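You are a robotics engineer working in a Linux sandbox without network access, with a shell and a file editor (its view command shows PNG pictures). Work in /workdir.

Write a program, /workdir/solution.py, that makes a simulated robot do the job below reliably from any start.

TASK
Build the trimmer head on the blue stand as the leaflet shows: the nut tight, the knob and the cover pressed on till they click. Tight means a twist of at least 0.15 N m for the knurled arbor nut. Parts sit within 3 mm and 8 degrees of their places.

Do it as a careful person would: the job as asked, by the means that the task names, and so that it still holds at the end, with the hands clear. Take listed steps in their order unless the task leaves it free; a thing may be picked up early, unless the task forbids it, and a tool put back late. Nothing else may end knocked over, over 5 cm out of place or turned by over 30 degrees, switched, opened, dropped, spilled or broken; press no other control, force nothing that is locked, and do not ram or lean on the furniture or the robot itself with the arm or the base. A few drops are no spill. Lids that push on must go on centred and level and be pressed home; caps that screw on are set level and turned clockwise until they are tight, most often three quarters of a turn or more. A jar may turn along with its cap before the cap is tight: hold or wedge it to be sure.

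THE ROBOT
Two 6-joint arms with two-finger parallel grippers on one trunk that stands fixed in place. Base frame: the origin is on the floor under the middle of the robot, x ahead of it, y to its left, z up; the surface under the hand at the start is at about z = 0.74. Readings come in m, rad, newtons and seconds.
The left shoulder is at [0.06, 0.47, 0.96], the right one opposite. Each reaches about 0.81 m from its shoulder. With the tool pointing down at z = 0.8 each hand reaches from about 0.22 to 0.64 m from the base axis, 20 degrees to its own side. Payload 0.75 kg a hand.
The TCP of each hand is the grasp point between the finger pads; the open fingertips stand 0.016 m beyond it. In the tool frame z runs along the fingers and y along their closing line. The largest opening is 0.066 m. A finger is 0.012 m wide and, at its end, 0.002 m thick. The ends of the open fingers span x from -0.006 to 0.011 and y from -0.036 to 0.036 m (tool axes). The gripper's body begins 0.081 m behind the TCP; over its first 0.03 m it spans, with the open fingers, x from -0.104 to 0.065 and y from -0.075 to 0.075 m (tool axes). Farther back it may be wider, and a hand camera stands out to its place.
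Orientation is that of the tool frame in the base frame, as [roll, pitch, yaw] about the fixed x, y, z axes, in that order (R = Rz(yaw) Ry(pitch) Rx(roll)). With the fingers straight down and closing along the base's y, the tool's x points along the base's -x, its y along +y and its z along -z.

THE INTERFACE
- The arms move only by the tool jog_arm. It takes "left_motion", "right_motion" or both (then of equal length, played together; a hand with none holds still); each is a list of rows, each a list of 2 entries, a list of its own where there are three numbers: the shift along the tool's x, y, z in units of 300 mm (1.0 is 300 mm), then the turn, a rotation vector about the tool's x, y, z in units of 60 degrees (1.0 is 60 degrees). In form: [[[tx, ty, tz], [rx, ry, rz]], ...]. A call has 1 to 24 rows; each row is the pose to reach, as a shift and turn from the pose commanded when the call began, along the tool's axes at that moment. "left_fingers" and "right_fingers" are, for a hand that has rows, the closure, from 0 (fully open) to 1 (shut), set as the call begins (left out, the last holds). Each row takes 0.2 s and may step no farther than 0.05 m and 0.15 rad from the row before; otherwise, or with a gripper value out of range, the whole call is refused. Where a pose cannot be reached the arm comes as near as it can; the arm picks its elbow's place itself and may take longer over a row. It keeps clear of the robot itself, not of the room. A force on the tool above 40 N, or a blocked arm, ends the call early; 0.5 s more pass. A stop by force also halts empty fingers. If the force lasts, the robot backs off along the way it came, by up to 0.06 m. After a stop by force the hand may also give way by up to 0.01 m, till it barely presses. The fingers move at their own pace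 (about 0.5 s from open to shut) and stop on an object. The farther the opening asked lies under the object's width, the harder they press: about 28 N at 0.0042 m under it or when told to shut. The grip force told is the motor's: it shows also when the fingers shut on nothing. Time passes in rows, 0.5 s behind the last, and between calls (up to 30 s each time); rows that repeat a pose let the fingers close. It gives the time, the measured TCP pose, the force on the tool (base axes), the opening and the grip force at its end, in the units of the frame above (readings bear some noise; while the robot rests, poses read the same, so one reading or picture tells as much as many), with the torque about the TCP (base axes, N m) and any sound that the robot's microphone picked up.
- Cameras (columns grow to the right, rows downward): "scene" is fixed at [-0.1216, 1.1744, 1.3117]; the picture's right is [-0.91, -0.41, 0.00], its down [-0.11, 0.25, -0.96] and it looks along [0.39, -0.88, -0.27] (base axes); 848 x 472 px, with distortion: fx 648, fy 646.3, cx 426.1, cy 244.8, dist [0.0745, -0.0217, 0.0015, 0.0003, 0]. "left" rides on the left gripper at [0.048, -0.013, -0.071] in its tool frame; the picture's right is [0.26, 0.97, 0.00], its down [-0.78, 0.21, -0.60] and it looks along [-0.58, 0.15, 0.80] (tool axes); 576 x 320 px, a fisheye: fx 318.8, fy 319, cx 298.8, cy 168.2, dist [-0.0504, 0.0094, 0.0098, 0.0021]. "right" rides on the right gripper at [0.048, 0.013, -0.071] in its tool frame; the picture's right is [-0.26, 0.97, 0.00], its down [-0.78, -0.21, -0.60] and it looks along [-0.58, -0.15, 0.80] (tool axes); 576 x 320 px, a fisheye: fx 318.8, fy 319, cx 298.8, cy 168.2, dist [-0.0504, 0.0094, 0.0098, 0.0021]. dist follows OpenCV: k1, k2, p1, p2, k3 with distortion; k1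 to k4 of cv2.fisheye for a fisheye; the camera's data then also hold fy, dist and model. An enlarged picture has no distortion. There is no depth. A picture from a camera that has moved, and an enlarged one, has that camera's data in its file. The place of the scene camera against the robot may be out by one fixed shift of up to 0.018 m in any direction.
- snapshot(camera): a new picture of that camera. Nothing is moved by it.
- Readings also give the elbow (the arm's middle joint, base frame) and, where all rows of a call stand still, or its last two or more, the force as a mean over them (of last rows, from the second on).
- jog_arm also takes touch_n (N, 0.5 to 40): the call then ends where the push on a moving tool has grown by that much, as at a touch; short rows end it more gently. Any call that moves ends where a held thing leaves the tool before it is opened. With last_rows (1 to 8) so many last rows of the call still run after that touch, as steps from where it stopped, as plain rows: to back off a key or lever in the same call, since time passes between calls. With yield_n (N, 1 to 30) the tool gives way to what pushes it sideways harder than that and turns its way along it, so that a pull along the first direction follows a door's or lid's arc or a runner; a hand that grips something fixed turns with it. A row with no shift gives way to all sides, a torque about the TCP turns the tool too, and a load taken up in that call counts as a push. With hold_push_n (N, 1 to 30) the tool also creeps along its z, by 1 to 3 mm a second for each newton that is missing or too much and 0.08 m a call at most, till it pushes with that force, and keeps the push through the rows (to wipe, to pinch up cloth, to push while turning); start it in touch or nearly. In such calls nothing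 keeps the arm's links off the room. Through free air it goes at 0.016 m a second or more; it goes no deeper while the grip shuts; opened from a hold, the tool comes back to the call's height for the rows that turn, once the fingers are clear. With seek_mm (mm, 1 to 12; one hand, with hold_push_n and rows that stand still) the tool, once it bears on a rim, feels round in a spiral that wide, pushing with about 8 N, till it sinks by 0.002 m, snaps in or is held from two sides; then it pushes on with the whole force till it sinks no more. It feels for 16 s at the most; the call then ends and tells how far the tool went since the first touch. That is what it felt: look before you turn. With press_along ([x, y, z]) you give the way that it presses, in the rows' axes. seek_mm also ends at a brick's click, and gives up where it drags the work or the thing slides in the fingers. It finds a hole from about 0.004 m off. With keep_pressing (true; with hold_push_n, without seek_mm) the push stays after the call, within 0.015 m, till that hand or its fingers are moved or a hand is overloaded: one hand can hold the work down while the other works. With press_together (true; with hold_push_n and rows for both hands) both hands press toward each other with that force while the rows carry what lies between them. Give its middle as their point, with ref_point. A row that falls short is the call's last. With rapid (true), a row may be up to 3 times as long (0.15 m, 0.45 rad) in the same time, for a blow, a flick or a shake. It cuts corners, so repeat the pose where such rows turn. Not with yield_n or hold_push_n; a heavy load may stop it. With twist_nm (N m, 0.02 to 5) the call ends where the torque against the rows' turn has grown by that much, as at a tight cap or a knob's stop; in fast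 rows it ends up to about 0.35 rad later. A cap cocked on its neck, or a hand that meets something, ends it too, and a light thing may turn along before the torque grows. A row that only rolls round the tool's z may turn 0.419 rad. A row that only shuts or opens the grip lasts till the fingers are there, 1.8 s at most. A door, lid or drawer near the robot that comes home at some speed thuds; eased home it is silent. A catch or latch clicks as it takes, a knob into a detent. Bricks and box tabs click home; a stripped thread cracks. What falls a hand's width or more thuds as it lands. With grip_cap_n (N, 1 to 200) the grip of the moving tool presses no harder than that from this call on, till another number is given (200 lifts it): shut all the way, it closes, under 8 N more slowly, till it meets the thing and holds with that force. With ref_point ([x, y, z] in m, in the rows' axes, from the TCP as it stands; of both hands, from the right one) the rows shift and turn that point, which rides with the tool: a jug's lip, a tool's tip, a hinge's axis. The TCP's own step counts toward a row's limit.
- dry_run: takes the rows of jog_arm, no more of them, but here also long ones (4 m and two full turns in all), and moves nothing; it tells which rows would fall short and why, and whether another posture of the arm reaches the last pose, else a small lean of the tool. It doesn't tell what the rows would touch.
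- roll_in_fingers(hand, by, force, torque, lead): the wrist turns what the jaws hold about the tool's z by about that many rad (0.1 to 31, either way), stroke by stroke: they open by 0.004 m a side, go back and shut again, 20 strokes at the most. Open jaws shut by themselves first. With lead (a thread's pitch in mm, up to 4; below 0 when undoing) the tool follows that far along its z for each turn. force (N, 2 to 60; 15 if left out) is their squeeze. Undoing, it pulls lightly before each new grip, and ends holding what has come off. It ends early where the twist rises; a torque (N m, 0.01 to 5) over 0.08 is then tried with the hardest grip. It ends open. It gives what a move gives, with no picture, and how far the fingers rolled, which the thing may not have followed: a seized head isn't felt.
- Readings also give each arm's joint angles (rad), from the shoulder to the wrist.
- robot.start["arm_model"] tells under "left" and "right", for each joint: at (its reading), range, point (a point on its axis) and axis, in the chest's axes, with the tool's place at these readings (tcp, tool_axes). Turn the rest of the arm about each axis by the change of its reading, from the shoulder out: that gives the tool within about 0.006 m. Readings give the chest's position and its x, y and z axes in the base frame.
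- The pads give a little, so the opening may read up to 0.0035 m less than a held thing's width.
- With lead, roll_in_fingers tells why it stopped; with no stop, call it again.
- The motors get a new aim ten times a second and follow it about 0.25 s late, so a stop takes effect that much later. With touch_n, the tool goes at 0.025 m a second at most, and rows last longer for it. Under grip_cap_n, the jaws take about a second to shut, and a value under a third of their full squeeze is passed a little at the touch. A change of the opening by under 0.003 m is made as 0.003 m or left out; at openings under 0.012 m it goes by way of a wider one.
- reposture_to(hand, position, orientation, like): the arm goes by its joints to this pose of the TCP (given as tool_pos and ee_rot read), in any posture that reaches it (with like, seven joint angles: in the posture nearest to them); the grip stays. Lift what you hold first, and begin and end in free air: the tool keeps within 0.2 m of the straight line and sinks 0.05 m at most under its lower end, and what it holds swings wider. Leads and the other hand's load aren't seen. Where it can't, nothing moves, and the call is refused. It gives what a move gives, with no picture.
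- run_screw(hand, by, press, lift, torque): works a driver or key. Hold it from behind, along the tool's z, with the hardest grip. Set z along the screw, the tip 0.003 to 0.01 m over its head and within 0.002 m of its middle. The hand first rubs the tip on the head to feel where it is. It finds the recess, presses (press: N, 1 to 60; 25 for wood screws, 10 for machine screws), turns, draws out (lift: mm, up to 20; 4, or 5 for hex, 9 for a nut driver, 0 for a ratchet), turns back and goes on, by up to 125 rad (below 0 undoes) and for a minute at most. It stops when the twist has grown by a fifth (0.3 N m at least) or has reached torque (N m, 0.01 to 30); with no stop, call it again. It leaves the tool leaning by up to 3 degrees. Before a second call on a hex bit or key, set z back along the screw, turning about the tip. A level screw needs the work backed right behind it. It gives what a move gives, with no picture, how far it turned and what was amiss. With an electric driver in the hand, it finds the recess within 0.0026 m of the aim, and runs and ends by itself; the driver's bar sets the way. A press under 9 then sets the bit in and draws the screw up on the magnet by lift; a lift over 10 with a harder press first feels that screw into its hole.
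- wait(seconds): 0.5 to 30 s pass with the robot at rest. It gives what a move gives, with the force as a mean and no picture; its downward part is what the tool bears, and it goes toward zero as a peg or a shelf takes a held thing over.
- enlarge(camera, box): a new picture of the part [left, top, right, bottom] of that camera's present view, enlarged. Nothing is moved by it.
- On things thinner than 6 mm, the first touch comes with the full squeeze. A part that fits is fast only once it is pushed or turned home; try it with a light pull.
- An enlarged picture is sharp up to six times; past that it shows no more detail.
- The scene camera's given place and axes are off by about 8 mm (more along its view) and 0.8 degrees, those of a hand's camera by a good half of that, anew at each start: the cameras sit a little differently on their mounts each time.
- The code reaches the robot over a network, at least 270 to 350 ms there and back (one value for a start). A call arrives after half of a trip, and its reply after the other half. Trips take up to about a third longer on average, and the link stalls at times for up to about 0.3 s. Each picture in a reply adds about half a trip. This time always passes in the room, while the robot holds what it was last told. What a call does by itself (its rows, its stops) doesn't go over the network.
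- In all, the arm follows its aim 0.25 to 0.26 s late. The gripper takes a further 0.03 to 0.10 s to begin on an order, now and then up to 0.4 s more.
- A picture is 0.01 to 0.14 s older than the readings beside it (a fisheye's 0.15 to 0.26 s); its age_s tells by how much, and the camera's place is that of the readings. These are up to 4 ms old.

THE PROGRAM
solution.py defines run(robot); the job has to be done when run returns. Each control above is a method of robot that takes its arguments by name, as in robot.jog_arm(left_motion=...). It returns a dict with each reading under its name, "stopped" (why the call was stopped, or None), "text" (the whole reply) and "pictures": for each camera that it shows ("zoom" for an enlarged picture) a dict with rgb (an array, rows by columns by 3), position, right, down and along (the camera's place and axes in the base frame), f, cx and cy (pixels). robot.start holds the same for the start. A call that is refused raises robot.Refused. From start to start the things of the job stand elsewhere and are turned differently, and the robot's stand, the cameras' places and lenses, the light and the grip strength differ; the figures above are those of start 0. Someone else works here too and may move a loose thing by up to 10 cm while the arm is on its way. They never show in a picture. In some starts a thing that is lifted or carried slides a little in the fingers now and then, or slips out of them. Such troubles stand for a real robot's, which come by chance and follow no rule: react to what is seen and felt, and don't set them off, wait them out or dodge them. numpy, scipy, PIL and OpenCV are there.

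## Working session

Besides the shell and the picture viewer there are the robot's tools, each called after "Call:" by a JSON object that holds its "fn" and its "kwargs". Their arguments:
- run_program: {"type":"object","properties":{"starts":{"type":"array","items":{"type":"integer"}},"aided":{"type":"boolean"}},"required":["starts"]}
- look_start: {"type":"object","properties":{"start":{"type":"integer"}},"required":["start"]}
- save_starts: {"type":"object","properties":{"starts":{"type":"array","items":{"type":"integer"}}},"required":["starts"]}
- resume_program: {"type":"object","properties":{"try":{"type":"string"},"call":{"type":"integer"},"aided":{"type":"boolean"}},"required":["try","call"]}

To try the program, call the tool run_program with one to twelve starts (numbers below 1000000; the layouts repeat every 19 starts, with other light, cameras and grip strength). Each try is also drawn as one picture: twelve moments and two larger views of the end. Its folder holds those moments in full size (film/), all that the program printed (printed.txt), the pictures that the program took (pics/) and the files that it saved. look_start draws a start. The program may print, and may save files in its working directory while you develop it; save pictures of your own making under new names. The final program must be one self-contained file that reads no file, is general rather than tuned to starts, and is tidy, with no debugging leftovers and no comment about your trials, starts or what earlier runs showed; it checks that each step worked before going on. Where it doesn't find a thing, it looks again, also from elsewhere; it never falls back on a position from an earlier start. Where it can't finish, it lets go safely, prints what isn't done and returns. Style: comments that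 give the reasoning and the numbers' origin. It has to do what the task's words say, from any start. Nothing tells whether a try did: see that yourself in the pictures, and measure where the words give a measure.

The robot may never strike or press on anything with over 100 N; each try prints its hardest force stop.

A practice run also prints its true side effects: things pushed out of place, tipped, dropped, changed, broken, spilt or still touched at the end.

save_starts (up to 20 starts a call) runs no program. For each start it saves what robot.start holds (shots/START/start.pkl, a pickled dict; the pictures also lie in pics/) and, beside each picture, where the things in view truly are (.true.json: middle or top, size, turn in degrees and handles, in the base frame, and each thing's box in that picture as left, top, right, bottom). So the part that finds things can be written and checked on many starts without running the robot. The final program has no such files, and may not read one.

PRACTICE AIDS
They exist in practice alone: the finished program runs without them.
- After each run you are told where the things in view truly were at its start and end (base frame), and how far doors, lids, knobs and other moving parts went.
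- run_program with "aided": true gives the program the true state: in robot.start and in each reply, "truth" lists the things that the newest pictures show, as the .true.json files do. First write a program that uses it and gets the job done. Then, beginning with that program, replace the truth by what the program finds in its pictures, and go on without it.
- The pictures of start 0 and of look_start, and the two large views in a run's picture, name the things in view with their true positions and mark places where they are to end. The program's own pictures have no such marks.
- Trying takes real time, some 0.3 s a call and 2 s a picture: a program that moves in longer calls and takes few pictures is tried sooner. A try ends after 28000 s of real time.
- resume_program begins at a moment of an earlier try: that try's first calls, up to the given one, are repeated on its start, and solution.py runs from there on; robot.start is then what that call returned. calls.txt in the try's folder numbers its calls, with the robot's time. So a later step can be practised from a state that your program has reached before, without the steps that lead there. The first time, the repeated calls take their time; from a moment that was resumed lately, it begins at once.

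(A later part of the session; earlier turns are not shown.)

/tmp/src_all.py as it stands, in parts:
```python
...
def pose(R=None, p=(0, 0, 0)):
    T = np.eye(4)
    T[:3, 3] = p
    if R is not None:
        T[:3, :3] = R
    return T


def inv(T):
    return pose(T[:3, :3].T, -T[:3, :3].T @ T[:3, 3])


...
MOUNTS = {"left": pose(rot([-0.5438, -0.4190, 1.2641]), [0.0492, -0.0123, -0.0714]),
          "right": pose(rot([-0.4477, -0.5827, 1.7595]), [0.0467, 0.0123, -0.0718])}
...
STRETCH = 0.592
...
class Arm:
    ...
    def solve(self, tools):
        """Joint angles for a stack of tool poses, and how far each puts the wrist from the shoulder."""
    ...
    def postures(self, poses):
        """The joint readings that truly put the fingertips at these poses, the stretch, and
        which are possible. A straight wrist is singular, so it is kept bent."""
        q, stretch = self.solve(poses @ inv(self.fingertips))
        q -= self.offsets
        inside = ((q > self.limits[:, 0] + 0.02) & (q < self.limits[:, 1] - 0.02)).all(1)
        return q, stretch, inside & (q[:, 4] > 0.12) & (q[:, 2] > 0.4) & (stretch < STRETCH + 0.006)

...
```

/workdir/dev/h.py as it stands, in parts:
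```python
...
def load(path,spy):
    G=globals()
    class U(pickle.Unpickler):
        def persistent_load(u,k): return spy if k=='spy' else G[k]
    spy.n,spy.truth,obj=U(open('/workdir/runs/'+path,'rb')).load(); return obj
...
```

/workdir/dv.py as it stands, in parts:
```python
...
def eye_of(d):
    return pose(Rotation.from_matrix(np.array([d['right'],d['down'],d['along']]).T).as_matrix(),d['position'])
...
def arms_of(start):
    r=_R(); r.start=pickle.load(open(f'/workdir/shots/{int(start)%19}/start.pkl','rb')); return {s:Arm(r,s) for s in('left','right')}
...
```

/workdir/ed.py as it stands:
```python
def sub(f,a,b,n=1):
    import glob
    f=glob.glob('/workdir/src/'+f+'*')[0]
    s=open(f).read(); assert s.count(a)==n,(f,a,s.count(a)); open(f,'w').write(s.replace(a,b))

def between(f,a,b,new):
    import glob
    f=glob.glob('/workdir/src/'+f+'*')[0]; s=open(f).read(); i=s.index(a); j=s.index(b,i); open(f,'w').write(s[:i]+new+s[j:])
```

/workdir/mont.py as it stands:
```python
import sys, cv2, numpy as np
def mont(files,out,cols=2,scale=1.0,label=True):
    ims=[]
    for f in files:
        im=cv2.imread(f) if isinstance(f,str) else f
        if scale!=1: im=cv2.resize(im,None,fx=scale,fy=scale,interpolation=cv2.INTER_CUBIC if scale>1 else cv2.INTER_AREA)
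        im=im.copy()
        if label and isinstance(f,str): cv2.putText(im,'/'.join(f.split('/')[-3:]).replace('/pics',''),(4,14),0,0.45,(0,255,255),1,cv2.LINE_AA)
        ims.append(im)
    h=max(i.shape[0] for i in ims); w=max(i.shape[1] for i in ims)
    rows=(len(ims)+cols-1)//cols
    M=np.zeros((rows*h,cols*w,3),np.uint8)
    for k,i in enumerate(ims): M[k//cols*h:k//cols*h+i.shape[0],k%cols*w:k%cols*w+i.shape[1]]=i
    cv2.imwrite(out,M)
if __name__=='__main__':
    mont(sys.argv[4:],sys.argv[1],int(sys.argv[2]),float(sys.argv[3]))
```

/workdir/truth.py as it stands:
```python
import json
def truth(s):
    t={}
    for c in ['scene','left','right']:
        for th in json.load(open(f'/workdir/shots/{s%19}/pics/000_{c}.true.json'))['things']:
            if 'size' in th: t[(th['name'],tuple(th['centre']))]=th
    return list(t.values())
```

Call:
{"fn": "run_program", "kwargs": {"starts": [766,769,770,771,772,775,777,765,762,774,776,778]}}

```text
start 766: the program ran to its end; ended at 1196 s after 490 calls; force stops 0; side effects: none; picture: runs/037_start766/film.png
truly, at the start (base frame, m): arbor stand middle [0.426, -0.083, 0.766], turned 16.0 degrees; head housing middle [0.473, 0.226, 0.77], turned -86.0 degrees; line eyelet middle [0.347, 0.166, 0.759], turned -64.0 degrees; line eyelet middle [0.331, 0.103, 0.759], turned 64.0 degrees; clamp washer middle [0.36, 0.22, 0.758], turned -96.0 degrees; bump spring middle [0.278, -0.165, 0.763], turned 78.0 degrees; wound line spool middle [0.348, -0.225, 0.774], turned -21.0 degrees; knurled arbor nut middle [0.422, 0.05, 0.757], turned -73.0 degrees; bump knob middle [0.222, -0.337, 0.76], turned -110.0 degrees; head cover middle [0.407, -0.382, 0.758], turned 36.0 degrees; housing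 board middle [0.41, 0.154, 0.748], turned -96.0 degrees; spool board middle [0.322, -0.283, 0.744], turned -100.0 degrees
truly, at the end (base frame, m): arbor stand middle [0.425, -0.083, 0.766], turned 16.0 degrees; head housing middle [0.425, -0.082, 0.791], turned -164.0 degrees; line eyelet middle [0.382, -0.095, 0.793], turned -164.0 degrees; line eyelet middle [0.469, -0.07, 0.793], turned -164.0 degrees; clamp washer middle [0.425, -0.082, 0.776], turned -29.0 degrees; bump spring middle [0.426, -0.082, 0.792], turned 71.0 degrees; wound line spool middle [0.426, -0.083, 0.807], turned -14.0 degrees; knurled arbor nut middle [0.425, -0.083, 0.786], turned -77.0 degrees; bump knob middle [0.426, -0.083, 0.835], turned 117.0 degrees; head cover middle [0.425, -0.082, 0.817], turned -73.0 degrees; spool board middle [0.322, -0.283, 0.744], turned -100.0 degrees; green work t-shirt middle [0.554, -0.62, 0.8], its own corners (two of the hem, then the upper outer ends) [[0.604, -0.544, 0.747], [0.579, -0.58, 0.746], [0.524, -0.539, 0.763], [0.542, -0.536, 0.746]], the middle of its top edge [0.543, -0.637, 0.841], 10% lying open; small laundry basket middle [0.549, -0.626, 0.785], turned -101.0 degrees; housing board middle [0.409, 0.157, 0.748], turned -97.0 degrees
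+++++++++ T=1196 n=490 cpu=106

start 769: the program ran to its end; ended at 1201 s after 443 calls; force stops 0; side effects: none; picture: runs/037_start769/film.png
truly, at the start (base frame, m): arbor stand middle [0.348, -0.153, 0.766], turned -34.0 degrees; head housing middle [0.537, 0.127, 0.77], turned -103.0 degrees; line eyelet middle [0.534, -0.049, 0.745], turned 70.0 degrees; line eyelet middle [0.357, -0.027, 0.75], turned 76.0 degrees; clamp washer middle [0.407, 0.143, 0.758], turned -104.0 degrees; bump spring middle [0.264, -0.401, 0.763], turned 37.0 degrees; wound line spool middle [0.388, -0.314, 0.774], turned -87.0 degrees; knurled arbor nut middle [0.432, 0.052, 0.757], turned 75.0 degrees; bump knob middle [0.25, -0.459, 0.76], turned -126.0 degrees; head cover middle [0.374, -0.438, 0.761], turned -104.0 degrees; housing board middle [0.448, 0.071, 0.748], turned -104.0 degrees; spool board middle [0.353, -0.379, 0.744], turned -104.0 degrees; trimmer head leaflet middle [0.648, -0.248, 0.873], turned -99.0 degrees; green work t-shirt middle [0.541, -0.72, 0.8], its own corners (two of the hem, then the upper outer ends) [[0.595, -0.646, 0.747], [0.568, -0.681, 0.746], [0.516, -0.636, 0.763], [0.534, -0.634, 0.746]], the middle of its top edge [0.529, -0.736, 0.841], 10% lying open
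truly, at the end (base frame, m): arbor stand middle [0.348, -0.153, 0.766], turned -34.0 degrees; head housing middle [0.348, -0.153, 0.791], turned 147.0 degrees; line eyelet middle [0.534, -0.049, 0.745], turned 70.0 degrees; line eyelet middle [0.357, -0.027, 0.75], turned 76.0 degrees; clamp washer middle [0.348, -0.153, 0.776], turned -143.0 degrees; bump spring middle [0.264, -0.401, 0.763], turned 37.0 degrees; wound line spool middle [0.388, -0.314, 0.774], turned -87.0 degrees; knurled arbor nut middle [0.348, -0.153, 0.786], turned -94.0 degrees; bump knob middle [0.25, -0.459, 0.76], turned -126.0 degrees; head cover middle [0.374, -0.438, 0.761], turned -104.0 degrees; spool board middle [0.353, -0.379, 0.744], turned -104.0 degrees; green work t-shirt middle [0.541, -0.72, 0.8], its own corners (two of the hem, then the upper outer ends) [[0.595, -0.646, 0.747], [0.568, -0.681, 0.746], [0.516, -0.636, 0.763], [0.534, -0.634, 0.746]], the middle of its top edge [0.529, -0.736, 0.841], 10% lying open; small laundry basket middle [0.535, -0.725, 0.785], turned -104.0 degrees
Not done: eyelet, eyelet, spring, spool, knob, cover. Last trouble: the left arm does not reach [ 0.5 -0.1  0.7]
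+ was:l10 _10++ eye:l40F !305 left arm does not reach [ ! eye:l40F !323 left arm does not reach [ ! eye:l40F !343 left arm does not reach [ ! eye:l40F !364 left arm does not reach [ ! eye:l40F !383 left arm does not reach [ ! eye:l40F !401 left arm does not reach [ ! eye:l40F !420 left arm does not reach [ ! eye:l40F !441 left arm does not reach [ ! T=1201 n=443 cpu=134

start 770: the program ran to its end; ended at 1132 s after 483 calls; force stops 0; side effects: none; picture: runs/037_start770/film.png
truly, at the start (base frame, m): arbor stand middle [0.382, 0.063, 0.766], turned 121.0 degrees; head housing middle [0.538, 0.391, 0.769], turned -120.0 degrees; line eyelet middle [0.553, 0.274, 0.759], turned -177.0 degrees; line eyelet middle [0.442, 0.269, 0.759], turned 147.0 degrees; clamp washer middle [0.414, 0.35, 0.758], turned -97.0 degrees; bump spring middle [0.352, -0.171, 0.763], turned 107.0 degrees; wound line spool middle [0.452, -0.118, 0.774], turned -97.0 degrees; knurled arbor nut middle [0.39, 0.239, 0.757], turned -138.0 degrees; bump knob middle [0.303, -0.246, 0.758], turned -172.0 degrees; head cover middle [0.439, -0.229, 0.761], turned -97.0 degrees; spool board middle [0.41, -0.174, 0.744], turned -97.0 degrees; housing board middle [0.465, 0.283, 0.748], turned -97.0 degrees; trimmer head leaflet middle [0.699, -0.054, 0.873], turned -87.0 degrees
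truly, at the end (base frame, m): arbor stand middle [0.383, 0.063, 0.766], turned 121.0 degrees; head housing middle [0.383, 0.064, 0.791], turned -59.0 degrees; line eyelet middle [0.36, 0.103, 0.793], turned 121.0 degrees; line eyelet middle [0.406, 0.024, 0.793], turned -60.0 degrees; clamp washer middle [0.383, 0.064, 0.776], turned -124.0 degrees; bump spring middle [0.383, 0.064, 0.792], turned -164.0 degrees; wound line spool middle [0.382, 0.064, 0.807], turned -44.0 degrees; knurled arbor nut middle [0.383, 0.063, 0.786], turned -149.0 degrees; bump knob middle [0.382, 0.064, 0.835], turned 65.0 degrees; head cover middle [0.383, 0.064, 0.817], turned -20.0 degrees; housing board middle [0.465, 0.283, 0.748], turned -97.0 degrees; spool board middle [0.41, -0.174, 0.744], turned -97.0 degrees; green work t-shirt middle [0.659, -0.488, 0.8], its own corners (two of the hem, then the upper outer ends) [[0.703, -0.409, 0.747], [0.681, -0.447, 0.746], [0.624, -0.409, 0.763], [0.641, -0.405, 0.746]], the middle of its top edge [0.649, -0.506, 0.841], 10% lying open
+++++++++ T=1132 n=483 cpu=105

start 771: the program ran to its end; ended at 1412 s after 606 calls; force stops 0; side effects: none; picture: runs/037_start771/film.png
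truly, at the start (base frame, m): arbor stand middle [0.349, -0.038, 0.766], turned 19.0 degrees; head housing middle [0.422, 0.274, 0.77], turned 1.0 degrees; line eyelet middle [0.483, 0.053, 0.745], turned -174.0 degrees; line eyelet middle [0.328, 0.128, 0.759], turned 114.0 degrees; clamp washer middle [0.308, 0.233, 0.758], turned -85.0 degrees; bump spring middle [0.321, -0.259, 0.763], turned -119.0 degrees; wound line spool middle [0.406, -0.185, 0.774], turned 140.0 degrees; knurled arbor nut middle [0.399, 0.149, 0.757], turned -152.0 degrees; bump knob middle [0.325, -0.377, 0.76], turned -179.0 degrees; head cover middle [0.447, -0.328, 0.761], turned -87.0 degrees; spool board middle [0.409, -0.278, 0.744], turned -87.0 degrees; housing board middle [0.371, 0.178, 0.748], turned -85.0 degrees; trimmer head leaflet middle [0.655, -0.031, 0.873], turned -88.0 degrees
truly, at the end (base frame, m): arbor stand middle [0.349, -0.038, 0.766], turned 18.0 degrees; head housing middle [0.349, -0.038, 0.791], turned 18.0 degrees; line eyelet middle [0.307, -0.052, 0.793], turned 18.0 degrees; line eyelet middle [0.393, -0.024, 0.793], turned 18.0 degrees; clamp washer middle [0.348, -0.038, 0.776], turned -164.0 degrees; wound line spool middle [0.35, -0.037, 0.807], turned 114.0 degrees; knurled arbor nut middle [0.349, -0.038, 0.786], turned -127.0 degrees; bump knob middle [0.35, -0.037, 0.835], turned -143.0 degrees; head cover middle [0.349, -0.038, 0.817], turned -25.0 degrees; spool board middle [0.409, -0.278, 0.744], turned -87.0 degrees; grey work shorts middle [0.622, 0.492, 0.78], its own corners (two of the hem, then the upper outer ends) [[0.588, 0.434, 0.747], [0.692, 0.405, 0.746], [0.675, 0.593, 0.747], [0.556, 0.513, 0.746]], the middle of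 its top edge [0.53, 0.573, 0.746], 20% lying open; small laundry basket middle [0.624, 0.492, 0.785], turned -85.0 degrees; housing board middle [0.371, 0.178, 0.748], turned -85.0 degrees
+++ eye:l10E !259 eyelet is not where it was! eye:r10E !270 eyelet lies otherwise than! eye:l30F _30 eye:l45F _46+++ spo:r0 >3 !478 spool slipped out of the f!+++ T=1412 n=606 cpu=150

start 772: the program ran to its end; ended at 1450 s after 609 calls; force stops 0; side effects: none; picture: runs/037_start772/film.png
truly, at the start (base frame, m): arbor stand middle [0.477, -0.2, 0.766], turned -31.0 degrees; head housing middle [0.541, 0.044, 0.77], turned 108.0 degrees; line eyelet middle [0.563, -0.094, 0.749], turned -110.0 degrees; line eyelet middle [0.379, -0.044, 0.759], turned 114.0 degrees; clamp washer middle [0.439, 0.113, 0.758], turned -104.0 degrees; bump spring middle [0.261, -0.465, 0.763], turned -97.0 degrees; wound line spool middle [0.419, -0.321, 0.774], turned -16.0 degrees; knurled arbor nut middle [0.452, -0.081, 0.748], turned -68.0 degrees; bump knob middle [0.3, -0.42, 0.76], turned -104.0 degrees; head cover middle [0.406, -0.53, 0.758], turned 158.0 degrees; housing board middle [0.48, 0.04, 0.748], turned -104.0 degrees; spool board middle [0.365, -0.405, 0.744], turned -104.0 degrees; trimmer head leaflet middle [0.731, -0.181, 0.873], turned -92.0 degrees
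truly, at the end (base frame, m): arbor stand middle [0.477, -0.201, 0.766], turned -31.0 degrees; head housing middle [0.477, -0.2, 0.791], turned 149.0 degrees; line eyelet middle [0.438, -0.176, 0.793], turned 149.0 degrees; line eyelet middle [0.516, -0.223, 0.793], turned 149.0 degrees; clamp washer middle [0.476, -0.2, 0.776], turned -24.0 degrees; bump spring middle [0.476, -0.201, 0.792], turned -54.0 degrees; wound line spool middle [0.476, -0.2, 0.807], turned -8.0 degrees; knurled arbor nut middle [0.477, -0.201, 0.786], turned -115.0 degrees; bump knob middle [0.476, -0.2, 0.835], turned -54.0 degrees; head cover middle [0.477, -0.2, 0.817], turned 80.0 degrees; spool board middle [0.365, -0.405, 0.744], turned -104.0 degrees
+ was:l0 _0 was:r0 !164 fingers did not close on t! !167 washer is not where it was!++ eye:r30 _29 eye:l45 _46++++++ T=1450 n=609 cpu=134

start 775: the program ran to its end; ended at 1252 s after 536 calls; force stops 0; side effects: none; picture: runs/037_start775/film.png
truly, at the start (base frame, m): arbor stand middle [0.344, 0.032, 0.766], turned -180.0 degrees; head housing middle [0.466, 0.337, 0.77], turned 32.0 degrees; line eyelet middle [0.479, 0.2, 0.759], turned -170.0 degrees; line eyelet middle [0.366, 0.178, 0.75], turned -73.0 degrees; clamp washer middle [0.343, 0.358, 0.758], turned -90.0 degrees; bump spring middle [0.314, -0.071, 0.763], turned -177.0 degrees; wound line spool middle [0.484, -0.083, 0.774], turned 59.0 degrees; knurled arbor nut middle [0.331, 0.135, 0.748], turned 81.0 degrees; bump knob middle [0.311, -0.263, 0.76], turned -92.0 degrees; head cover middle [0.431, -0.215, 0.761], turned -90.0 degrees; spool board middle [0.397, -0.162, 0.744], turned -90.0 degrees; housing board middle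 [0.401, 0.298, 0.748], turned -90.0 degrees; trimmer head leaflet middle [0.702, 0.078, 0.873], turned -82.0 degrees
truly, at the end (base frame, m): arbor stand middle [0.342, 0.035, 0.766], turned -179.0 degrees; head housing middle [0.342, 0.036, 0.791], turned 1.0 degrees; line eyelet middle [0.388, 0.036, 0.793], turned -179.0 degrees; line eyelet middle [0.297, 0.035, 0.793], turned -179.0 degrees; clamp washer middle [0.342, 0.035, 0.776], turned -131.0 degrees; bump spring middle [0.342, 0.035, 0.792], turned 176.0 degrees; wound line spool middle [0.342, 0.035, 0.807], turned 80.0 degrees; knurled arbor nut middle [0.342, 0.035, 0.786], turned 71.0 degrees; bump knob middle [0.342, 0.035, 0.835], turned -130.0 degrees; head cover middle [0.342, 0.036, 0.817], turned -165.0 degrees; housing board middle [0.401, 0.3, 0.748], turned -90.0 degrees; spool board middle [0.397, -0.162, 0.744], turned -90.0 degrees
++++++++ cov:r20 >19+ T=1252 n=536 cpu=141

start 777: the program ran to its end; ended at 1356 s after 556 calls; force stops 0; side effects: none; picture: runs/037_start777/film.png
truly, at the start (base frame, m): arbor stand middle [0.453, -0.088, 0.766], turned 131.0 degrees; head housing middle [0.493, 0.127, 0.769], turned -14.0 degrees; line eyelet middle [0.323, 0.169, 0.759], turned 76.0 degrees; line eyelet middle [0.314, -0.009, 0.75], turned -101.0 degrees; clamp washer middle [0.342, 0.21, 0.758], turned -94.0 degrees; bump spring middle [0.252, -0.364, 0.754], turned 74.0 degrees; wound line spool middle [0.433, -0.264, 0.774], turned -176.0 degrees; knurled arbor nut middle [0.399, 0.077, 0.757], turned 79.0 degrees; bump knob middle [0.318, -0.193, 0.758], turned -15.0 degrees; head cover middle [0.274, -0.295, 0.76], turned 177.0 degrees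; housing board middle [0.396, 0.146, 0.748], turned -94.0 degrees; spool board middle [0.368, -0.313, 0.744], turned -94.0 degrees; trimmer head leaflet middle [0.676, -0.082, 0.873], turned -95.0 degrees
truly, at the end (base frame, m): arbor stand middle [0.453, -0.087, 0.766], turned 131.0 degrees; head housing middle [0.453, -0.087, 0.791], turned -51.0 degrees; line eyelet middle [0.483, -0.122, 0.793], turned 129.0 degrees; line eyelet middle [0.425, -0.052, 0.793], turned -50.0 degrees; clamp washer middle [0.453, -0.088, 0.776], turned -133.0 degrees; bump spring middle [0.453, -0.087, 0.792], turned 58.0 degrees; wound line spool middle [0.453, -0.088, 0.807], turned -166.0 degrees; knurled arbor nut middle [0.453, -0.087, 0.786], turned 58.0 degrees; bump knob middle [0.453, -0.088, 0.835], turned -64.0 degrees; head cover middle [0.453, -0.087, 0.817], turned 40.0 degrees; spool board middle [0.368, -0.313, 0.744], turned -94.0 degrees; green work t-shirt middle [0.634, -0.613, 0.8], its own corners (two of the hem, then the upper outer ends) [[0.673, -0.531, 0.747], [0.653, -0.57, 0.746], [0.594, -0.536, 0.763], [0.611, -0.531, 0.746]], the middle of its top edge [0.625, -0.631, 0.841], 10% lying open; housing board middle [0.394, 0.147, 0.748], turned -94.0 degrees; small laundry basket middle [0.629, -0.62, 0.785], turned -94.0 degrees
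+ was:l0 _1+++ eye:l0F _1+++++ T=1356 n=556 cpu=132

start 765: the program ran to its end; ended at 1602 s after 701 calls; force stops 0; side effects: none; picture: runs/037_start765/film.png
truly, at the start (base frame, m): arbor stand middle [0.56, 0.057, 0.766], turned 104.0 degrees; head housing middle [0.52, 0.361, 0.769], turned 168.0 degrees; line eyelet middle [0.56, 0.213, 0.745], turned 110.0 degrees; line eyelet middle [0.427, 0.099, 0.75], turned 134.0 degrees; clamp washer middle [0.368, 0.332, 0.758], turned -77.0 degrees; bump spring middle [0.498, -0.08, 0.763], turned 98.0 degrees; wound line spool middle [0.585, -0.101, 0.774], turned -80.0 degrees; knurled arbor nut middle [0.416, 0.157, 0.748], turned 140.0 degrees; bump knob middle [0.472, -0.162, 0.76], turned 103.0 degrees; head cover middle [0.625, -0.217, 0.761], turned 176.0 degrees; spool board middle [0.56, -0.166, 0.744], turned -80.0 degrees; housing board middle [0.438, 0.287, 0.748], turned -77.0 degrees
truly, at the end (base frame, m): arbor stand middle [0.556, 0.058, 0.766], turned 107.0 degrees; head housing middle [0.556, 0.058, 0.791], turned 107.0 degrees; line eyelet middle [0.543, 0.101, 0.793], turned 107.0 degrees; line eyelet middle [0.569, 0.015, 0.793], turned 107.0 degrees; clamp washer middle [0.556, 0.059, 0.776], turned 171.0 degrees; bump spring middle [0.555, 0.059, 0.792], turned 124.0 degrees; wound line spool middle [0.554, 0.058, 0.807], turned -66.0 degrees; knurled arbor nut middle [0.556, 0.058, 0.786], turned 127.0 degrees; bump knob middle [0.554, 0.058, 0.835], turned 170.0 degrees; head cover middle [0.556, 0.058, 0.817], turned -160.0 degrees; housing board middle [0.437, 0.289, 0.748], turned -77.0 degrees
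 eye:l0F _1 shovel30[-150  -10] hou:l10 >20+++ eye:l10F _10 eye:l45F _46++++++ shovel26[160  14] T=1602 n=701 cpu=139

start 762: the program ran to its end; ended at 1400 s after 601 calls; force stops 0; side effects: none; picture: runs/037_start762/film.png
truly, at the start (base frame, m): arbor stand middle [0.417, -0.171, 0.766], turned -162.0 degrees; head housing middle [0.562, 0.063, 0.77], turned 157.0 degrees; line eyelet middle [0.398, 0.085, 0.75], turned -60.0 degrees; line eyelet middle [0.416, -0.014, 0.759], turned -121.0 degrees; clamp washer middle [0.473, 0.131, 0.758], turned -120.0 degrees; bump spring middle [0.266, -0.328, 0.763], turned 82.0 degrees; wound line spool middle [0.366, -0.342, 0.774], turned -85.0 degrees; knurled arbor nut middle [0.394, 0.035, 0.757], turned 112.0 degrees; bump knob middle [0.304, -0.258, 0.76], turned -134.0 degrees; head cover middle [0.26, -0.467, 0.759], turned 79.0 degrees; trimmer head leaflet middle [0.612, -0.287, 0.873], turned -118.0 degrees; spool board middle [0.259, -0.347, 0.744], turned -120.0 degrees; housing board middle [0.492, 0.05, 0.748], turned -120.0 degrees
truly, at the end (base frame, m): arbor stand middle [0.417, -0.171, 0.766], turned -162.0 degrees; head housing middle [0.417, -0.171, 0.791], turned 18.0 degrees; line eyelet middle [0.461, -0.157, 0.793], turned 18.0 degrees; line eyelet middle [0.374, -0.185, 0.793], turned -162.0 degrees; clamp washer middle [0.417, -0.171, 0.776], turned -153.0 degrees; bump spring middle [0.417, -0.171, 0.792], turned 87.0 degrees; wound line spool middle [0.417, -0.171, 0.807], turned -91.0 degrees; knurled arbor nut middle [0.417, -0.171, 0.786], turned 120.0 degrees; bump knob middle [0.417, -0.171, 0.835], turned -134.0 degrees; head cover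 middle [0.417, -0.171, 0.817], turned 59.0 degrees; spool board middle [0.259, -0.347, 0.744], turned -120.0 degrees; green work t-shirt middle [0.361, -0.735, 0.8], its own corners (two of the hem, then the upper outer ends) [[0.433, -0.679, 0.747], [0.398, -0.705, 0.746], [0.36, -0.648, 0.763], [0.378, -0.651, 0.746]], the middle of its top edge [0.345, -0.747, 0.841], 10% lying open; small laundry basket middle [0.354, -0.738, 0.785], turned -120.0 degrees; trimmer head leaflet middle [0.612, -0.287, 0.873], turned -118.0 degrees
 hou:l30 _30+ was:l0 _1+++ eye:l0F _1+++++ T=1400 n=601 cpu=115

start 774: the program ran to its end; ended at 1493 s after 604 calls; force stops 0; side effects: none; picture: runs/037_start774/film.png
truly, at the start (base frame, m): arbor stand middle [0.536, 0.023, 0.766], turned 45.0 degrees; head housing middle [0.735, 0.169, 0.769], turned -177.0 degrees; line eyelet middle [0.606, 0.265, 0.759], turned -142.0 degrees; line eyelet middle [0.595, 0.183, 0.759], turned 119.0 degrees; clamp washer middle [0.63, 0.295, 0.758], turned -122.0 degrees; bump spring middle [0.427, -0.088, 0.763], turned -154.0 degrees; wound line spool middle [0.509, -0.121, 0.774], turned -35.0 degrees; knurled arbor nut middle [0.551, 0.192, 0.757], turned -21.0 degrees; bump knob middle [0.297, -0.215, 0.76], turned 168.0 degrees; head cover middle [0.416, -0.264, 0.761], turned 139.0 degrees; spool board middle [0.425, -0.175, 0.744], turned -121.0 degrees; housing board middle [0.648, 0.213, 0.748], turned -122.0 degrees
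truly, at the end (base frame, m): arbor stand middle [0.535, 0.025, 0.766], turned 33.0 degrees; head housing middle [0.535, 0.025, 0.791], turned -146.0 degrees; line eyelet middle [0.497, 0.0, 0.793], turned -146.0 degrees; line eyelet middle [0.572, 0.05, 0.793], turned 34.0 degrees; clamp washer middle [0.535, 0.025, 0.776], turned -176.0 degrees; bump spring middle [0.534, 0.026, 0.792], turned -133.0 degrees; wound line spool middle [0.533, 0.026, 0.807], turned -43.0 degrees; knurled arbor nut middle [0.535, 0.025, 0.786], turned -46.0 degrees; bump knob middle [0.533, 0.026, 0.835], turned 71.0 degrees; head cover middle [0.535, 0.025, 0.817], turned -103.0 degrees; green work t-shirt middle [0.523, -0.564, 0.8], its own corners (two of the hem, then the upper outer ends) [[0.595, -0.51, 0.747], [0.56, -0.535, 0.746], [0.523, -0.477, 0.763], [0.54, -0.481, 0.746]], the middle of its top edge [0.506, -0.576, 0.841], 10% lying open; small laundry basket middle [0.516, -0.568, 0.785], turned -121.0 degrees; spool board middle [0.425, -0.175, 0.744], turned -121.0 degrees
 shover40[-79  60]+++++++++ shovel11[105 -75] T=1493 n=604 cpu=116

start 776: the program ran to its end; ended at 1338 s after 562 calls; force stops 0; side effects: none; picture: runs/037_start776/film.png
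truly, at the start (base frame, m): arbor stand middle [0.449, -0.105, 0.766], turned 89.0 degrees; head housing middle [0.484, 0.134, 0.77], turned -124.0 degrees; line eyelet middle [0.382, 0.145, 0.759], turned -163.0 degrees; line eyelet middle [0.387, 0.058, 0.759], turned 157.0 degrees; clamp washer middle [0.4, 0.214, 0.758], turned -102.0 degrees; bump spring middle [0.303, -0.37, 0.763], turned -109.0 degrees; wound line spool middle [0.463, -0.252, 0.774], turned -107.0 degrees; knurled arbor nut middle [0.326, -0.045, 0.748], turned 152.0 degrees; bump knob middle [0.319, -0.22, 0.76], turned -79.0 degrees; head cover middle [0.436, -0.365, 0.761], turned -93.0 degrees; spool board middle [0.383, -0.303, 0.744], turned -103.0 degrees; housing board middle [0.445, 0.144, 0.748], turned -102.0 degrees; trimmer head leaflet middle [0.691, -0.029, 0.873], turned -98.0 degrees
truly, at the end (base frame, m): arbor stand middle [0.449, -0.105, 0.766], turned 89.0 degrees; head housing middle [0.449, -0.106, 0.791], turned -92.0 degrees; line eyelet middle [0.448, -0.151, 0.793], turned 88.0 degrees; line eyelet middle [0.451, -0.06, 0.793], turned 88.0 degrees; clamp washer middle [0.448, -0.106, 0.776], turned 152.0 degrees; bump spring middle [0.449, -0.104, 0.792], turned -101.0 degrees; wound line spool middle [0.45, -0.105, 0.807], turned -125.0 degrees; knurled arbor nut middle [0.449, -0.105, 0.786], turned 133.0 degrees; bump knob middle [0.45, -0.105, 0.835], turned -104.0 degrees; head cover middle [0.449, -0.106, 0.817], turned -131.0 degrees; spool board middle [0.383, -0.303, 0.744], turned -103.0 degrees; green work t-shirt middle [0.574, -0.642, 0.8], its own corners (two of the hem, then the upper outer ends) [[0.624, -0.566, 0.747], [0.599, -0.602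, 0.746], [0.545, -0.559, 0.763], [0.563, -0.557, 0.746]], the middle of its top edge [0.562, -0.658, 0.841], 10% lying open; small laundry basket middle [0.568, -0.647, 0.785], turned -102.0 degrees
truly, parts that move: brown shipping carton front bottom flap turns from 90 (shut) to 0 (open) degrees: 0 at the start, 0 to 0 on the way, 0 at the end
+ was:l0 _1++ eye:l0 _0++++++ T=1338 n=562 cpu=108

start 778: the program ran to its end; ended at 1163 s after 494 calls; force stops 0; side effects: none; picture: runs/037_start778/film.png
truly, at the start (base frame, m): arbor stand middle [0.386, -0.009, 0.766], turned 12.0 degrees; head housing middle [0.463, 0.306, 0.77], turned -178.0 degrees; line eyelet middle [0.469, 0.193, 0.759], turned 48.0 degrees; line eyelet middle [0.394, 0.125, 0.75], turned -139.0 degrees; clamp washer middle [0.315, 0.297, 0.758], turned -77.0 degrees; bump spring middle [0.496, -0.2, 0.763], turned 139.0 degrees; wound line spool middle [0.534, -0.09, 0.774], turned 180.0 degrees; knurled arbor nut middle [0.337, 0.154, 0.757], turned -36.0 degrees; bump knob middle [0.412, -0.224, 0.76], turned 168.0 degrees; head cover middle [0.556, -0.294, 0.761], turned 127.0 degrees; housing board middle [0.384, 0.251, 0.748], turned -77.0 degrees; spool board middle [0.484, -0.198, 0.744], turned -77.0 degrees; trimmer head leaflet middle [0.699, 0.051, 0.873], turned -75.0 degrees
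truly, at the end (base frame, m): arbor stand middle [0.386, -0.01, 0.766], turned 13.0 degrees; head housing middle [0.386, -0.01, 0.791], turned 13.0 degrees; line eyelet middle [0.43, 0.0, 0.793], turned 13.0 degrees; line eyelet middle [0.342, -0.02, 0.793], turned -167.0 degrees; clamp washer middle [0.385, -0.009, 0.776], turned 159.0 degrees; bump spring middle [0.386, -0.009, 0.792], turned 167.0 degrees; wound line spool middle [0.385, -0.009, 0.807], turned -153.0 degrees; knurled arbor nut middle [0.386, -0.01, 0.786], turned -70.0 degrees; bump knob middle [0.385, -0.009, 0.835], turned 149.0 degrees; head cover middle [0.386, -0.01, 0.817], turned 172.0 degrees; housing board middle [0.384, 0.251, 0.748], turned -77.0 degrees; grey work shorts middle [0.593, 0.594, 0.78], its own corners (two of the hem, then the upper outer ends) [[0.566, 0.533, 0.747], [0.673, 0.518, 0.746], [0.632, 0.702, 0.747], [0.524, 0.607, 0.746]], the middle of its top edge [0.491, 0.663, 0.746], 20% lying open; small laundry basket middle [0.595, 0.595, 0.785], turned -77.0 degrees; spool board middle [0.484, -0.198, 0.744], turned -77.0 degrees
+++++++++ T=1163 n=494 cpu=94
```

```bash
cd /workdir; cat lg.sh; W=260 ./lg.sh 037 769 283 345 | cut -c1-420; grep -h boards runs/037*/log.txt | cut -c1-170
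```

```text
#!/bin/bash
# lg.sh run start from to [exclude regex]
awk -F'[][ ]' -v a=$3 -v b=$4 '$2>=a && $2<=b' runs/$1_start$2/log.txt | grep -v -E "${5:-travel}" | sed 's/  */ /g; s/\[ /[/g; s/ \]/]/g' | cut -c1-${W:-170}
[283 711] roll -0.6 q -0.59 True [0.7 -1. -1.5] M [7. -1. 6.] w 28.4
[284 712] grip 18.5 33.0 [1.3 2. 1.6]
[285 714] roll 0.6 q 0.60 True [1.1 -0.1 -1.6] M [6. 16. 11.] w 18.7
[290 722] see r sta0.70/691 sta0.70/691 d [0. -0.5 0. -0.1 0. -0.] 
[291 722] see r nut0.77/145 d [-0.5 -0.2 1.5 0. 0. 0.] ends 57
[291 722] MOUNTED nut [0. -0. 38.] tilt 0.0 yaw 50.2
[293 728] see r eye0.80/224 d [-0.2 -0.2 -0.5 0. -0. -0.] ends 25
[293 728] ## eye:l40F
[298 751] see l eye0.71/206 d [-1.3 -4.6 -1.9 0. 0.2 -1.] ends 48
[305 768] ## !305 left arm does not reach [!
[305 768] lower |[1.1 -1.3 15.4] F-1 |[1.5 -2.4 17.1] F2 |[2.6 -2.3 17.7] F1 |[1.8 -2.4 13.7] F0 |[2.2 -1.8 13.] F0 |[2.2 -1.8 13.] F0
[310 784] see r eye0.79/229 d [1.5 4.1 1.8 -0. -0.2 1.] ends 37
[310 784] ## eye:l40F
[316 808] see l eye0.72/206 d [-1.1 -4.3 -1.4 -0. 0.1 -0.8] ends 46
[323 825] ## !323 left arm does not reach [!
[323 825] lower |[-0.1 0.5 12.4] F-0 |[0.5 -2.4 14.6] F3 |[1.6 -2. 14.4] F1 |[2.2 -2.6 11.5] F1 |[1.2 -1.7 10.3] F3 |[1.4 -1.9 10.3] F3
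[328 841] see r eye0.80/230 d [0.9 4.4 1.5 -0. -0.2 0.8] ends 42
[328 841] ## eye:l40F
[334 865] see l eye0.74/207 d [-1.1 -4.2 -1.4 0. 0.1 -0.9] ends 61
[343 886] ## !343 left arm does not reach [!
[343 886] lower |[1.4 -1.3 17.1] F-1 |[2.1 -2.2 17.5] F2 |[1.5 -2.4 14.9] F2 |[1.4 -2.4 13.1] F0 |[1.7 -2.8 11.8] F0 |[1.7 -1.6 10.6] F3 |[1. -0.9 8.] F3 |[0.9 -0.6 8.] F3
[79 226]   boards [(array([222., 182.]), array([500.,  48.]), 58), (array([222., 182.]), array([ 264., -348.]), 58)] []
[78 226]   boards [(array([222., 182.]), array([440., 292.]), 104), (array([222., 182.]), array([ 564., -162.]), 100)] []
[78 227]   boards [(array([222., 182.]), array([406., 154.]), 84), (array([222., 182.]), array([ 318., -284.]), 80)] []
[77 214]   boards [(array([222., 182.]), array([442.,  74.]), 76), (array([222., 182.]), array([ 346., -376.]), 76)] []
[75 212]   boards [(array([222., 182.]), array([464., 286.]), 84), (array([222., 182.]), array([ 416., -174.]), 84)] []
[82 227]   boards [(array([222., 182.]), array([376., 178.]), 94), (array([222., 182.]), array([ 408., -280.]), 92)] []
[78 225]   boards [(array([222., 182.]), array([476.,  44.]), 76), (array([222., 182.]), array([ 364., -402.]), 76)] []
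[82 247]   boards [(array([222., 182.]), array([646., 218.]), 58), (array([222., 182.]), array([ 424., -172.]), 60)] []
[86 258]   boards [(array([222., 182.]), array([398., 302.]), 90), (array([222., 182.]), array([ 398., -158.]), 90)] []
[83 248]   boards [(array([222., 182.]), array([442., 144.]), 78), (array([222., 182.]), array([ 378., -302.]), 76)] []
[85 258]   boards [(array([222., 182.]), array([396., 150.]), 86), (array([222., 182.]), array([ 368., -310.]), 86)] []
[74 209]   boards [(array([222., 182.]), array([384., 252.]), 102), (array([222., 182.]), array([ 480., -200.]), 102)] []
```

```bash
cd /workdir && ls runs/037_start769 | grep -v "^o_" ; sed -n 295,308p runs/037_start769/calls.txt | cut -c1-260; W=260 ./lg.sh 037 769 291 306 NOTHING | cut -c1-220; grep calib runs/037_start769/log.txt | tail -2
```

```text
calls.txt
film
film.png
log.txt
pics
printed.txt
solution.py
295 741.6 s jog_arm
296 747.3 s jog_arm
297 750.9 s jog_arm
298 751.2 s enlarge
299 753.1 s jog_arm
300 755.0 s jog_arm
301 757.5 s jog_arm
302 759.8 s jog_arm
303 762.2 s jog_arm
304 765.1 s jog_arm
305 767.5 s jog_arm
306 773.3 s jog_arm
307 776.7 s jog_arm
308 782.5 s jog_arm
[291 722] see r nut0.77/145 d [-0.5 -0.2 1.5 0. 0. 0.] ends 57
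[291 722] MOUNTED nut [0. -0. 38.] tilt 0.0 yaw 50.2
[292 728] travel r [458.6 -74.3 870.] miss [1.8 -2.9 -1.2] drift [1. -4. 2. -1. -4. 3.]
[293 728] see r eye0.80/224 d [-0.2 -0.2 -0.5 0. -0. -0.] ends 25
[293 728] ## eye:l40F
[295 742] travel r [310. -470. 1030.] miss [0.8 -0.5 -1.9] drift [3. -4. 0. -1. -3. 3.]
[297 751] travel l [499.5 -36.3 779.2] miss [-0.8 -3.3 2.6] drift [-3. -7. 5. -1. -3. 4.]
[298 751] see l eye0.71/206 d [-1.3 -4.6 -1.9 0. 0.2 -1.] ends 48
[300 755] travel l [525.1 -51.3 756.9] miss [5.1 2.5 1.8] drift [1. -10. 9. -2. -5. 6.]
[305 768] ## !305 left arm does not reach [!
[305 768] lower |[1.1 -1.3 15.4] F-1 |[1.5 -2.4 17.1] F2 |[2.6 -2.3 17.7] F1 |[1.8 -2.4 13.7] F0 |[2.2 -1.8 13.] F0 |[2.2 -1.8 13.] F0
[36 81]   calib sta0.68/600 [0.8 0.8 0.6 0.5 0.5 0.6 0.4 0.2 0.3 0.3 0.2 0.3]
[36 81]   calib  [0.8 0.8 0.6 0.5 0.5 0.6 0.4 0.2 0.3 0.3 0.2 0.3]
```

```bash
cd /workdir && cat > t44.py <<'EOF'
from dv import *
A=arms_of(769); a=A['left']; print(a.limits.T)
F=sorted(glob.glob('runs/037_start769/pics/*.png'),key=lambda f:int(f.split('/')[-1].split('_')[0]))
for n in 298,316,334:
    o=pickle.load(open(f'runs/037_start769/o_{n:04d}.pkl','rb')); j=json.load(open(F[2+o['pic']].replace('.png','.json')))
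    print('read',a.solve((eye_of(j)@inv(MOUNTS['left']))[None])); T=o['sc'][0][1]; print('true',a.postures(T[None]),T[:3,3],T[:3,2])
    for p in (.5251,-.0513,.7569),(.5251,-.0513,.7409): print(a.postures(pose(T[:3,:3],p)[None]))
EOF
python3 t44.py
```

```text
[[-3.0543 -1.8151  0.0349 -3.0543 -1.8326 -3.0543]
 [ 3.0543  1.2217  3.1067  3.0543  2.1991  3.0543]]
read (array([[ 0.9545,  0.9958,  0.9877, -0.6275,  0.6624,  1.06  ]]), array([0.559]))
true (array([[ 0.9778,  0.9863,  1.0174, -0.6599,  0.6464,  1.0429]]), array([0.5555]), array([ True])) [ 0.4987 -0.0395  0.7818] [ 0.5996 -0.229  -0.7668]
(array([[ 0.9513,  1.1513,  0.7688, -0.5839,  0.7002,  0.9329]]), array([0.5812]), array([ True]))
(array([[ 0.9513,  1.1856,  0.7548, -0.5976,  0.6833,  0.9507]]), array([0.5824]), array([ True]))
read (array([[ 0.9547,  0.9882,  1.002 , -0.6333,  0.6558,  1.0766]]), array([0.5573]))
true (array([[ 0.9773,  0.9794,  1.0289, -0.6679,  0.6386,  1.0627]]), array([0.5541]), array([ True])) [ 0.4986 -0.0389  0.7831] [ 0.6019 -0.2321 -0.7641]
(array([[ 0.9513,  1.1476,  0.7784, -0.5914,  0.691 ,  0.9528]]), array([0.5803]), array([ True]))
(array([[ 0.9513,  1.1819,  0.7645, -0.6056,  0.6741,  0.971 ]]), array([0.5815]), array([ True]))
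read (array([[ 0.9569,  0.9893,  1.0034, -0.6387,  0.6562,  1.076 ]]), array([0.5572]))
true (array([[ 0.9801,  0.9795,  1.034 , -0.6774,  0.6369,  1.0657]]), array([0.5534]), array([ True])) [ 0.4973 -0.039   0.7818] [ 0.6036 -0.2309 -0.7632]
(array([[ 0.9521,  1.1481,  0.7781, -0.5954,  0.6919,  0.9478]]), array([0.5804]), array([ True]))
(array([[ 0.9521,  1.1825,  0.7641, -0.6096,  0.6751,  0.9661]]), array([0.5816]), array([ True]))
```

```bash
cd /workdir && cat > e4.py <<'EOF'
from ed import sub
sub('30','''        inside = ((q > self.limits[:, 0] + 0.02) & (q < self.limits[:, 1] - 0.02)).all(1)
        return q, stretch, inside & (q[:, 4] > 0.12) & (q[:, 2] > 0.4) & (stretch < STRETCH + 0.006)
''','''        bent = (q[:, 4] > 0.12) & (q[:, 2] > 0.4) & (stretch < STRETCH + 0.006)
        return q, stretch, bent & (self.leeway(q) > 0.008)

    def leeway(self, q):
        """How far each posture is from the nearest end of a joint's range."""
        return np.minimum(q - self.limits[:, 0], self.limits[:, 1] - q).min(1)
''')
sub('30','''        """What it costs to work at these poses: the arm's tremor grows toward full stretch,
        and the wrist steers badly when it is nearly straight or rolled far."""
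        q, stretch, possible = self.postures(poses)
        possible &= (stretch < STRETCH) & (q[:, 4] > 0.3) & (np.abs(q[:, 3]) < 1.9) & (np.abs(q[:, 5]) < 2.9)
        cost = ((np.maximum(stretch - 0.54, 0) / 0.04) ** 2 + (np.maximum(0.6 - q[:, 4], 0) / 0.3) ** 2
                + 0.1 * q[:, 3] ** 2 + 0.04 * q[:, 5] ** 2)
        return np.where(possible, cost, np.inf)
''','''        """What it costs to work at these poses: the arm's tremor grows toward full stretch,
        the wrist steers badly when it is nearly straight or rolled far, and correcting the
        pose by a centimetre may take 0.06 rad of a joint."""
        q, stretch, possible = self.postures(poses)
        possible &= (stretch < STRETCH) & (q[:, 4] > 0.3) & (np.abs(q[:, 3]) < 1.9) & (np.abs(q[:, 5]) < 2.9)
        excess = [(stretch - 0.54) / 0.04, (0.6 - q[:, 4]) / 0.3, (0.1 - self.leeway(q)) / 0.025]
        cost = (np.maximum(excess, 0) ** 2).sum(0) + 0.1 * q[:, 3] ** 2 + 0.04 * q[:, 5] ** 2
        return np.where(possible, cost, np.inf)
''')
sub('60','''        if possible, with the fingers on other sides of it than in the hand poses that failed."""''','''        if possible, by other sides and from another way than in the hand poses that failed."""''')
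sub('60','''            here += 3 * (poses[..., :3, 1] @ other[:3, 1])[..., None] ** 8
''','''            cosines = (poses * other)[..., :3, :3].sum(-2)      # between their like axes
            here += 3 * (cosines[..., 1] ** 8 + np.maximum(cosines.min(-1), 0) ** 30)[..., None]
''')
EOF
PYTHONPATH=. python3 e4.py; (OMP_NUM_THREADS=1 timeout 560 python3 mock.py 9 14 5 11 12 2 0 1 3 4 > /tmp/m1.txt 2>&1 &) ; sleep 3; OMP_NUM_THREADS=1 timeout 560 python3 mock.py 6 7 8 10 13 15 16 17 18 > /tmp/m2.txt 2>&1; sleep 30; cat /tmp/m1.txt /tmp/m2.txt | cut -c1-330
```

```text
9: hou:l40°58>40°55 was:l0°48_0°52 was:r0°52>0°43 nut:r20°57>20°50 eye:l45°57F_45°48 eye:r45°54F_45°52 eye:r0°53>0°43 eye:r0°53>0°44 spr:r10°26>11°47 spo:r0°37>1°44 kno:r10°23>11°48 cov:r0°32>1°44  T=1264 calls=502 cpu=39
14: [shove r40°56 [-0.09  0.06]] hou:l45°58>45°51 was:l10°57>10°51 nut:l10°53>10°51 eye:l10°55>10°51 eye:l20°57>20°48 spr:r35°49>35°55 spo:r40°51>40°55 kno:r40°41>40°54 cov:r40°46>40°54 [shove l11°43 [ 0.101 -0.066]] [shove l11°45 [ 0.088 -0.057]] [shove l11°47 [ 0.074 -0.048]] [shove l18°46 [ 0.061 -0.04 ]] [shove l18°47 [ 0.04
5: eye:l0°52F_0°51 [shove l30°57 [-0.15 -0.01]] hou:l0°48>0°54 was:l10°33>10°52 nut:l10°44>10°52 eye:l10°53F_10°39 eye:l45°49F_45°52 eye:l0°44>0°51 eye:l30°52>30°56 spr:r30°50>30°52 spo:r30°54>30°52 kno:r30°46>30°52 cov:r30°53>30°52 [shove l26°47 [0.159 0.01 ]]  T=1502 calls=615 cpu=36
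11: hou:l10°37>10°53 was:l10°33>10°55 nut:l20°42>20°52 eye:l10°58E_10°52 eye:l45°52F_45°51 eye:l10°36>10°55 eye:l20°42>20°53 spr:r0°34>1°53 spo:r0°45>1°53 kno:r0°28>1°53 cov:r0°42>0°53  T=1308 calls=501 cpu=30
12: hou:r40°58>40°54 was:l0°52_0°55 was:r0°54>0°50 nut:r0°55>0°50 eye:r30°58_30°53 eye:l45°50_45°53 eye:r0°41>0°48 eye:r10°50>10°49 spr:r10°24>11°54 spo:r0°39>1°51 kno:r10°28>11°54 cov:r0°35>0°51  T=1464 calls=564 cpu=36
2: hou:l30°54_30°54 hou:r0°42>1°48 was:l0°54_0°53 was:r0°53>0°47 nut:r20°54>20°41 eye:r20°58n>20°46 eye:r10°58>10°53 spr:r10°29>11°51 spo:r0°34>1°48 kno:r0°33>1°48 cov:r10°23>10°51  T=1340 calls=510 cpu=25
0: [shove l20°55 [-0.03  0.02]] hou:l10°49>10°51 was:l10°37>10°51 nut:l10°46>10°51 eye:l0°35F_0°44 eye:l45°46F_45°38 eye:l0°48>0°52 eye:l10°50>10°56 spr:r30°41>30°53 spo:r30°43>30°53 kno:l20°55>20°48 cov:r30°39>30°53 [shove l6°46 [ 0.039 -0.029]]  T=1385 calls=554 cpu=32
6: hou:l30°41>30°55 was:l30°40>30°56 nut:r20°56>20°46 eye:l30°40>30°55 eye:l35°57>35°57 spr:r0°38>1°54 spo:r0°38>1°54 kno:r20°26>20°47 cov:r10°34>10°50  T=1221 calls=468 cpu=19
7: nut:l10°54_10°43 [shove r20°56 [-0.11 -0.01]] hou:l10°44>10°54 was:l10°34>10°56 nut:l20°42>20°52 eye:l10°39>10°54 eye:l20°46>20°55 spr:r47°44_45°35 spr:r10°40>10°52 spo:r10°54>10°52 kno:r10°43>10°52 cov:r10°46>10°52 [shove r18°47 [0.12  0.011]] [shove r18°47 [0.097 0.014]] [shove r11°49 [0.075 0.016]] [shove r11°49 [0.054 0.0
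8: [shove l30°56 [-0.09 -0.02]] hou:l20°54>20°53 was:l20°43>20°54 nut:l20°47>20°54 eye:l30°54F_30°54 eye:r0°45>0°52 eye:l10°57>10°56 spr:r10°43>10°52 spo:r10°52>10°52 kno:r10°34>10°52 cov:r10°40>10°52 [shove r11°47 [0.099 0.019]] [shove r11°48 [0.078 0.02 ]] [shove r11°48 [0.058 0.02 ]] [shove r11°49 [0.038 0.019]]  T=1519 calls
10: hou:l0°44>1°52 was:l0°38>0°52 nut:l0°41>0°52 eye:l20°50>20°49 eye:l10°44>10°56 spr:r20°39>20°55 spo:r30°45>30°52 kno:r30°36>30°52 cov:r30°40>30°52  T=1173 calls=454 cpu=19
13: [shove l20°54 [-0.07  0.  ]] hou:l0°50>0°53 was:l0°35>0°55 nut:l10°42>10°51 eye:l10°41F_10°41 eye:l0°39>0°52 eye:l20°37>20°53 spr:r20°44>20°55 spo:r20°51>20°55 kno:r20°35>20°55 cov:r20°43>20°55 [shove l6°49 [ 0.081 -0.003]] [shove l6°49 [ 0.059 -0.007]] [shove l6°49 [ 0.037 -0.01 ]]  T=1413 calls=560 cpu=23
15: hou:l0°43>1°53 was:l0°31>0°53 nut:l0°43>0°53 eye:l0°50>0°50 eye:l10°41>10°52 spr:r10°44>10°55 spo:r20°50>19°51 kno:r10°32>10°55 cov:r20°41>20°51  T=1189 calls=469 cpu=16
16: hou:l40°47>40°56 was:l0°43_0°52 was:r0°52>0°54 nut:r0°50>0°54 eye:l0°46_0°52 eye:r0°52>0°51 eye:r20°55>20°52 spr:r0°27>1°54 spo:r10°43>9°51 kno:r0°36>0°54 cov:r10°37>10°51  T=1373 calls=538 cpu=24
17: hou:l40°43>40°54 was:l0°39_0°49 was:r20°54>20°48 nut:r20°57>20°48 eye:l0°40_0°54 eye:r10°47>10°52 eye:r20°51>20°48 spr:r40°34n_51°54 spr:r10°53>10°52 spo:r10°39>9°52 kno:r10°36>10°52 cov:r10°28>10°52  T=1431 calls=558 cpu=26
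18: hou:l10°45>11°54 was:l10°31>10°55 nut:l10°39>10°55 eye:l10°46>10°53 eye:l20°41>20°54 spr:r10°48>10°53 spo:r20°54>20°50 kno:r10°40>10°54 cov:r10°50>10°54  T=1211 calls=470 cpu=17
```

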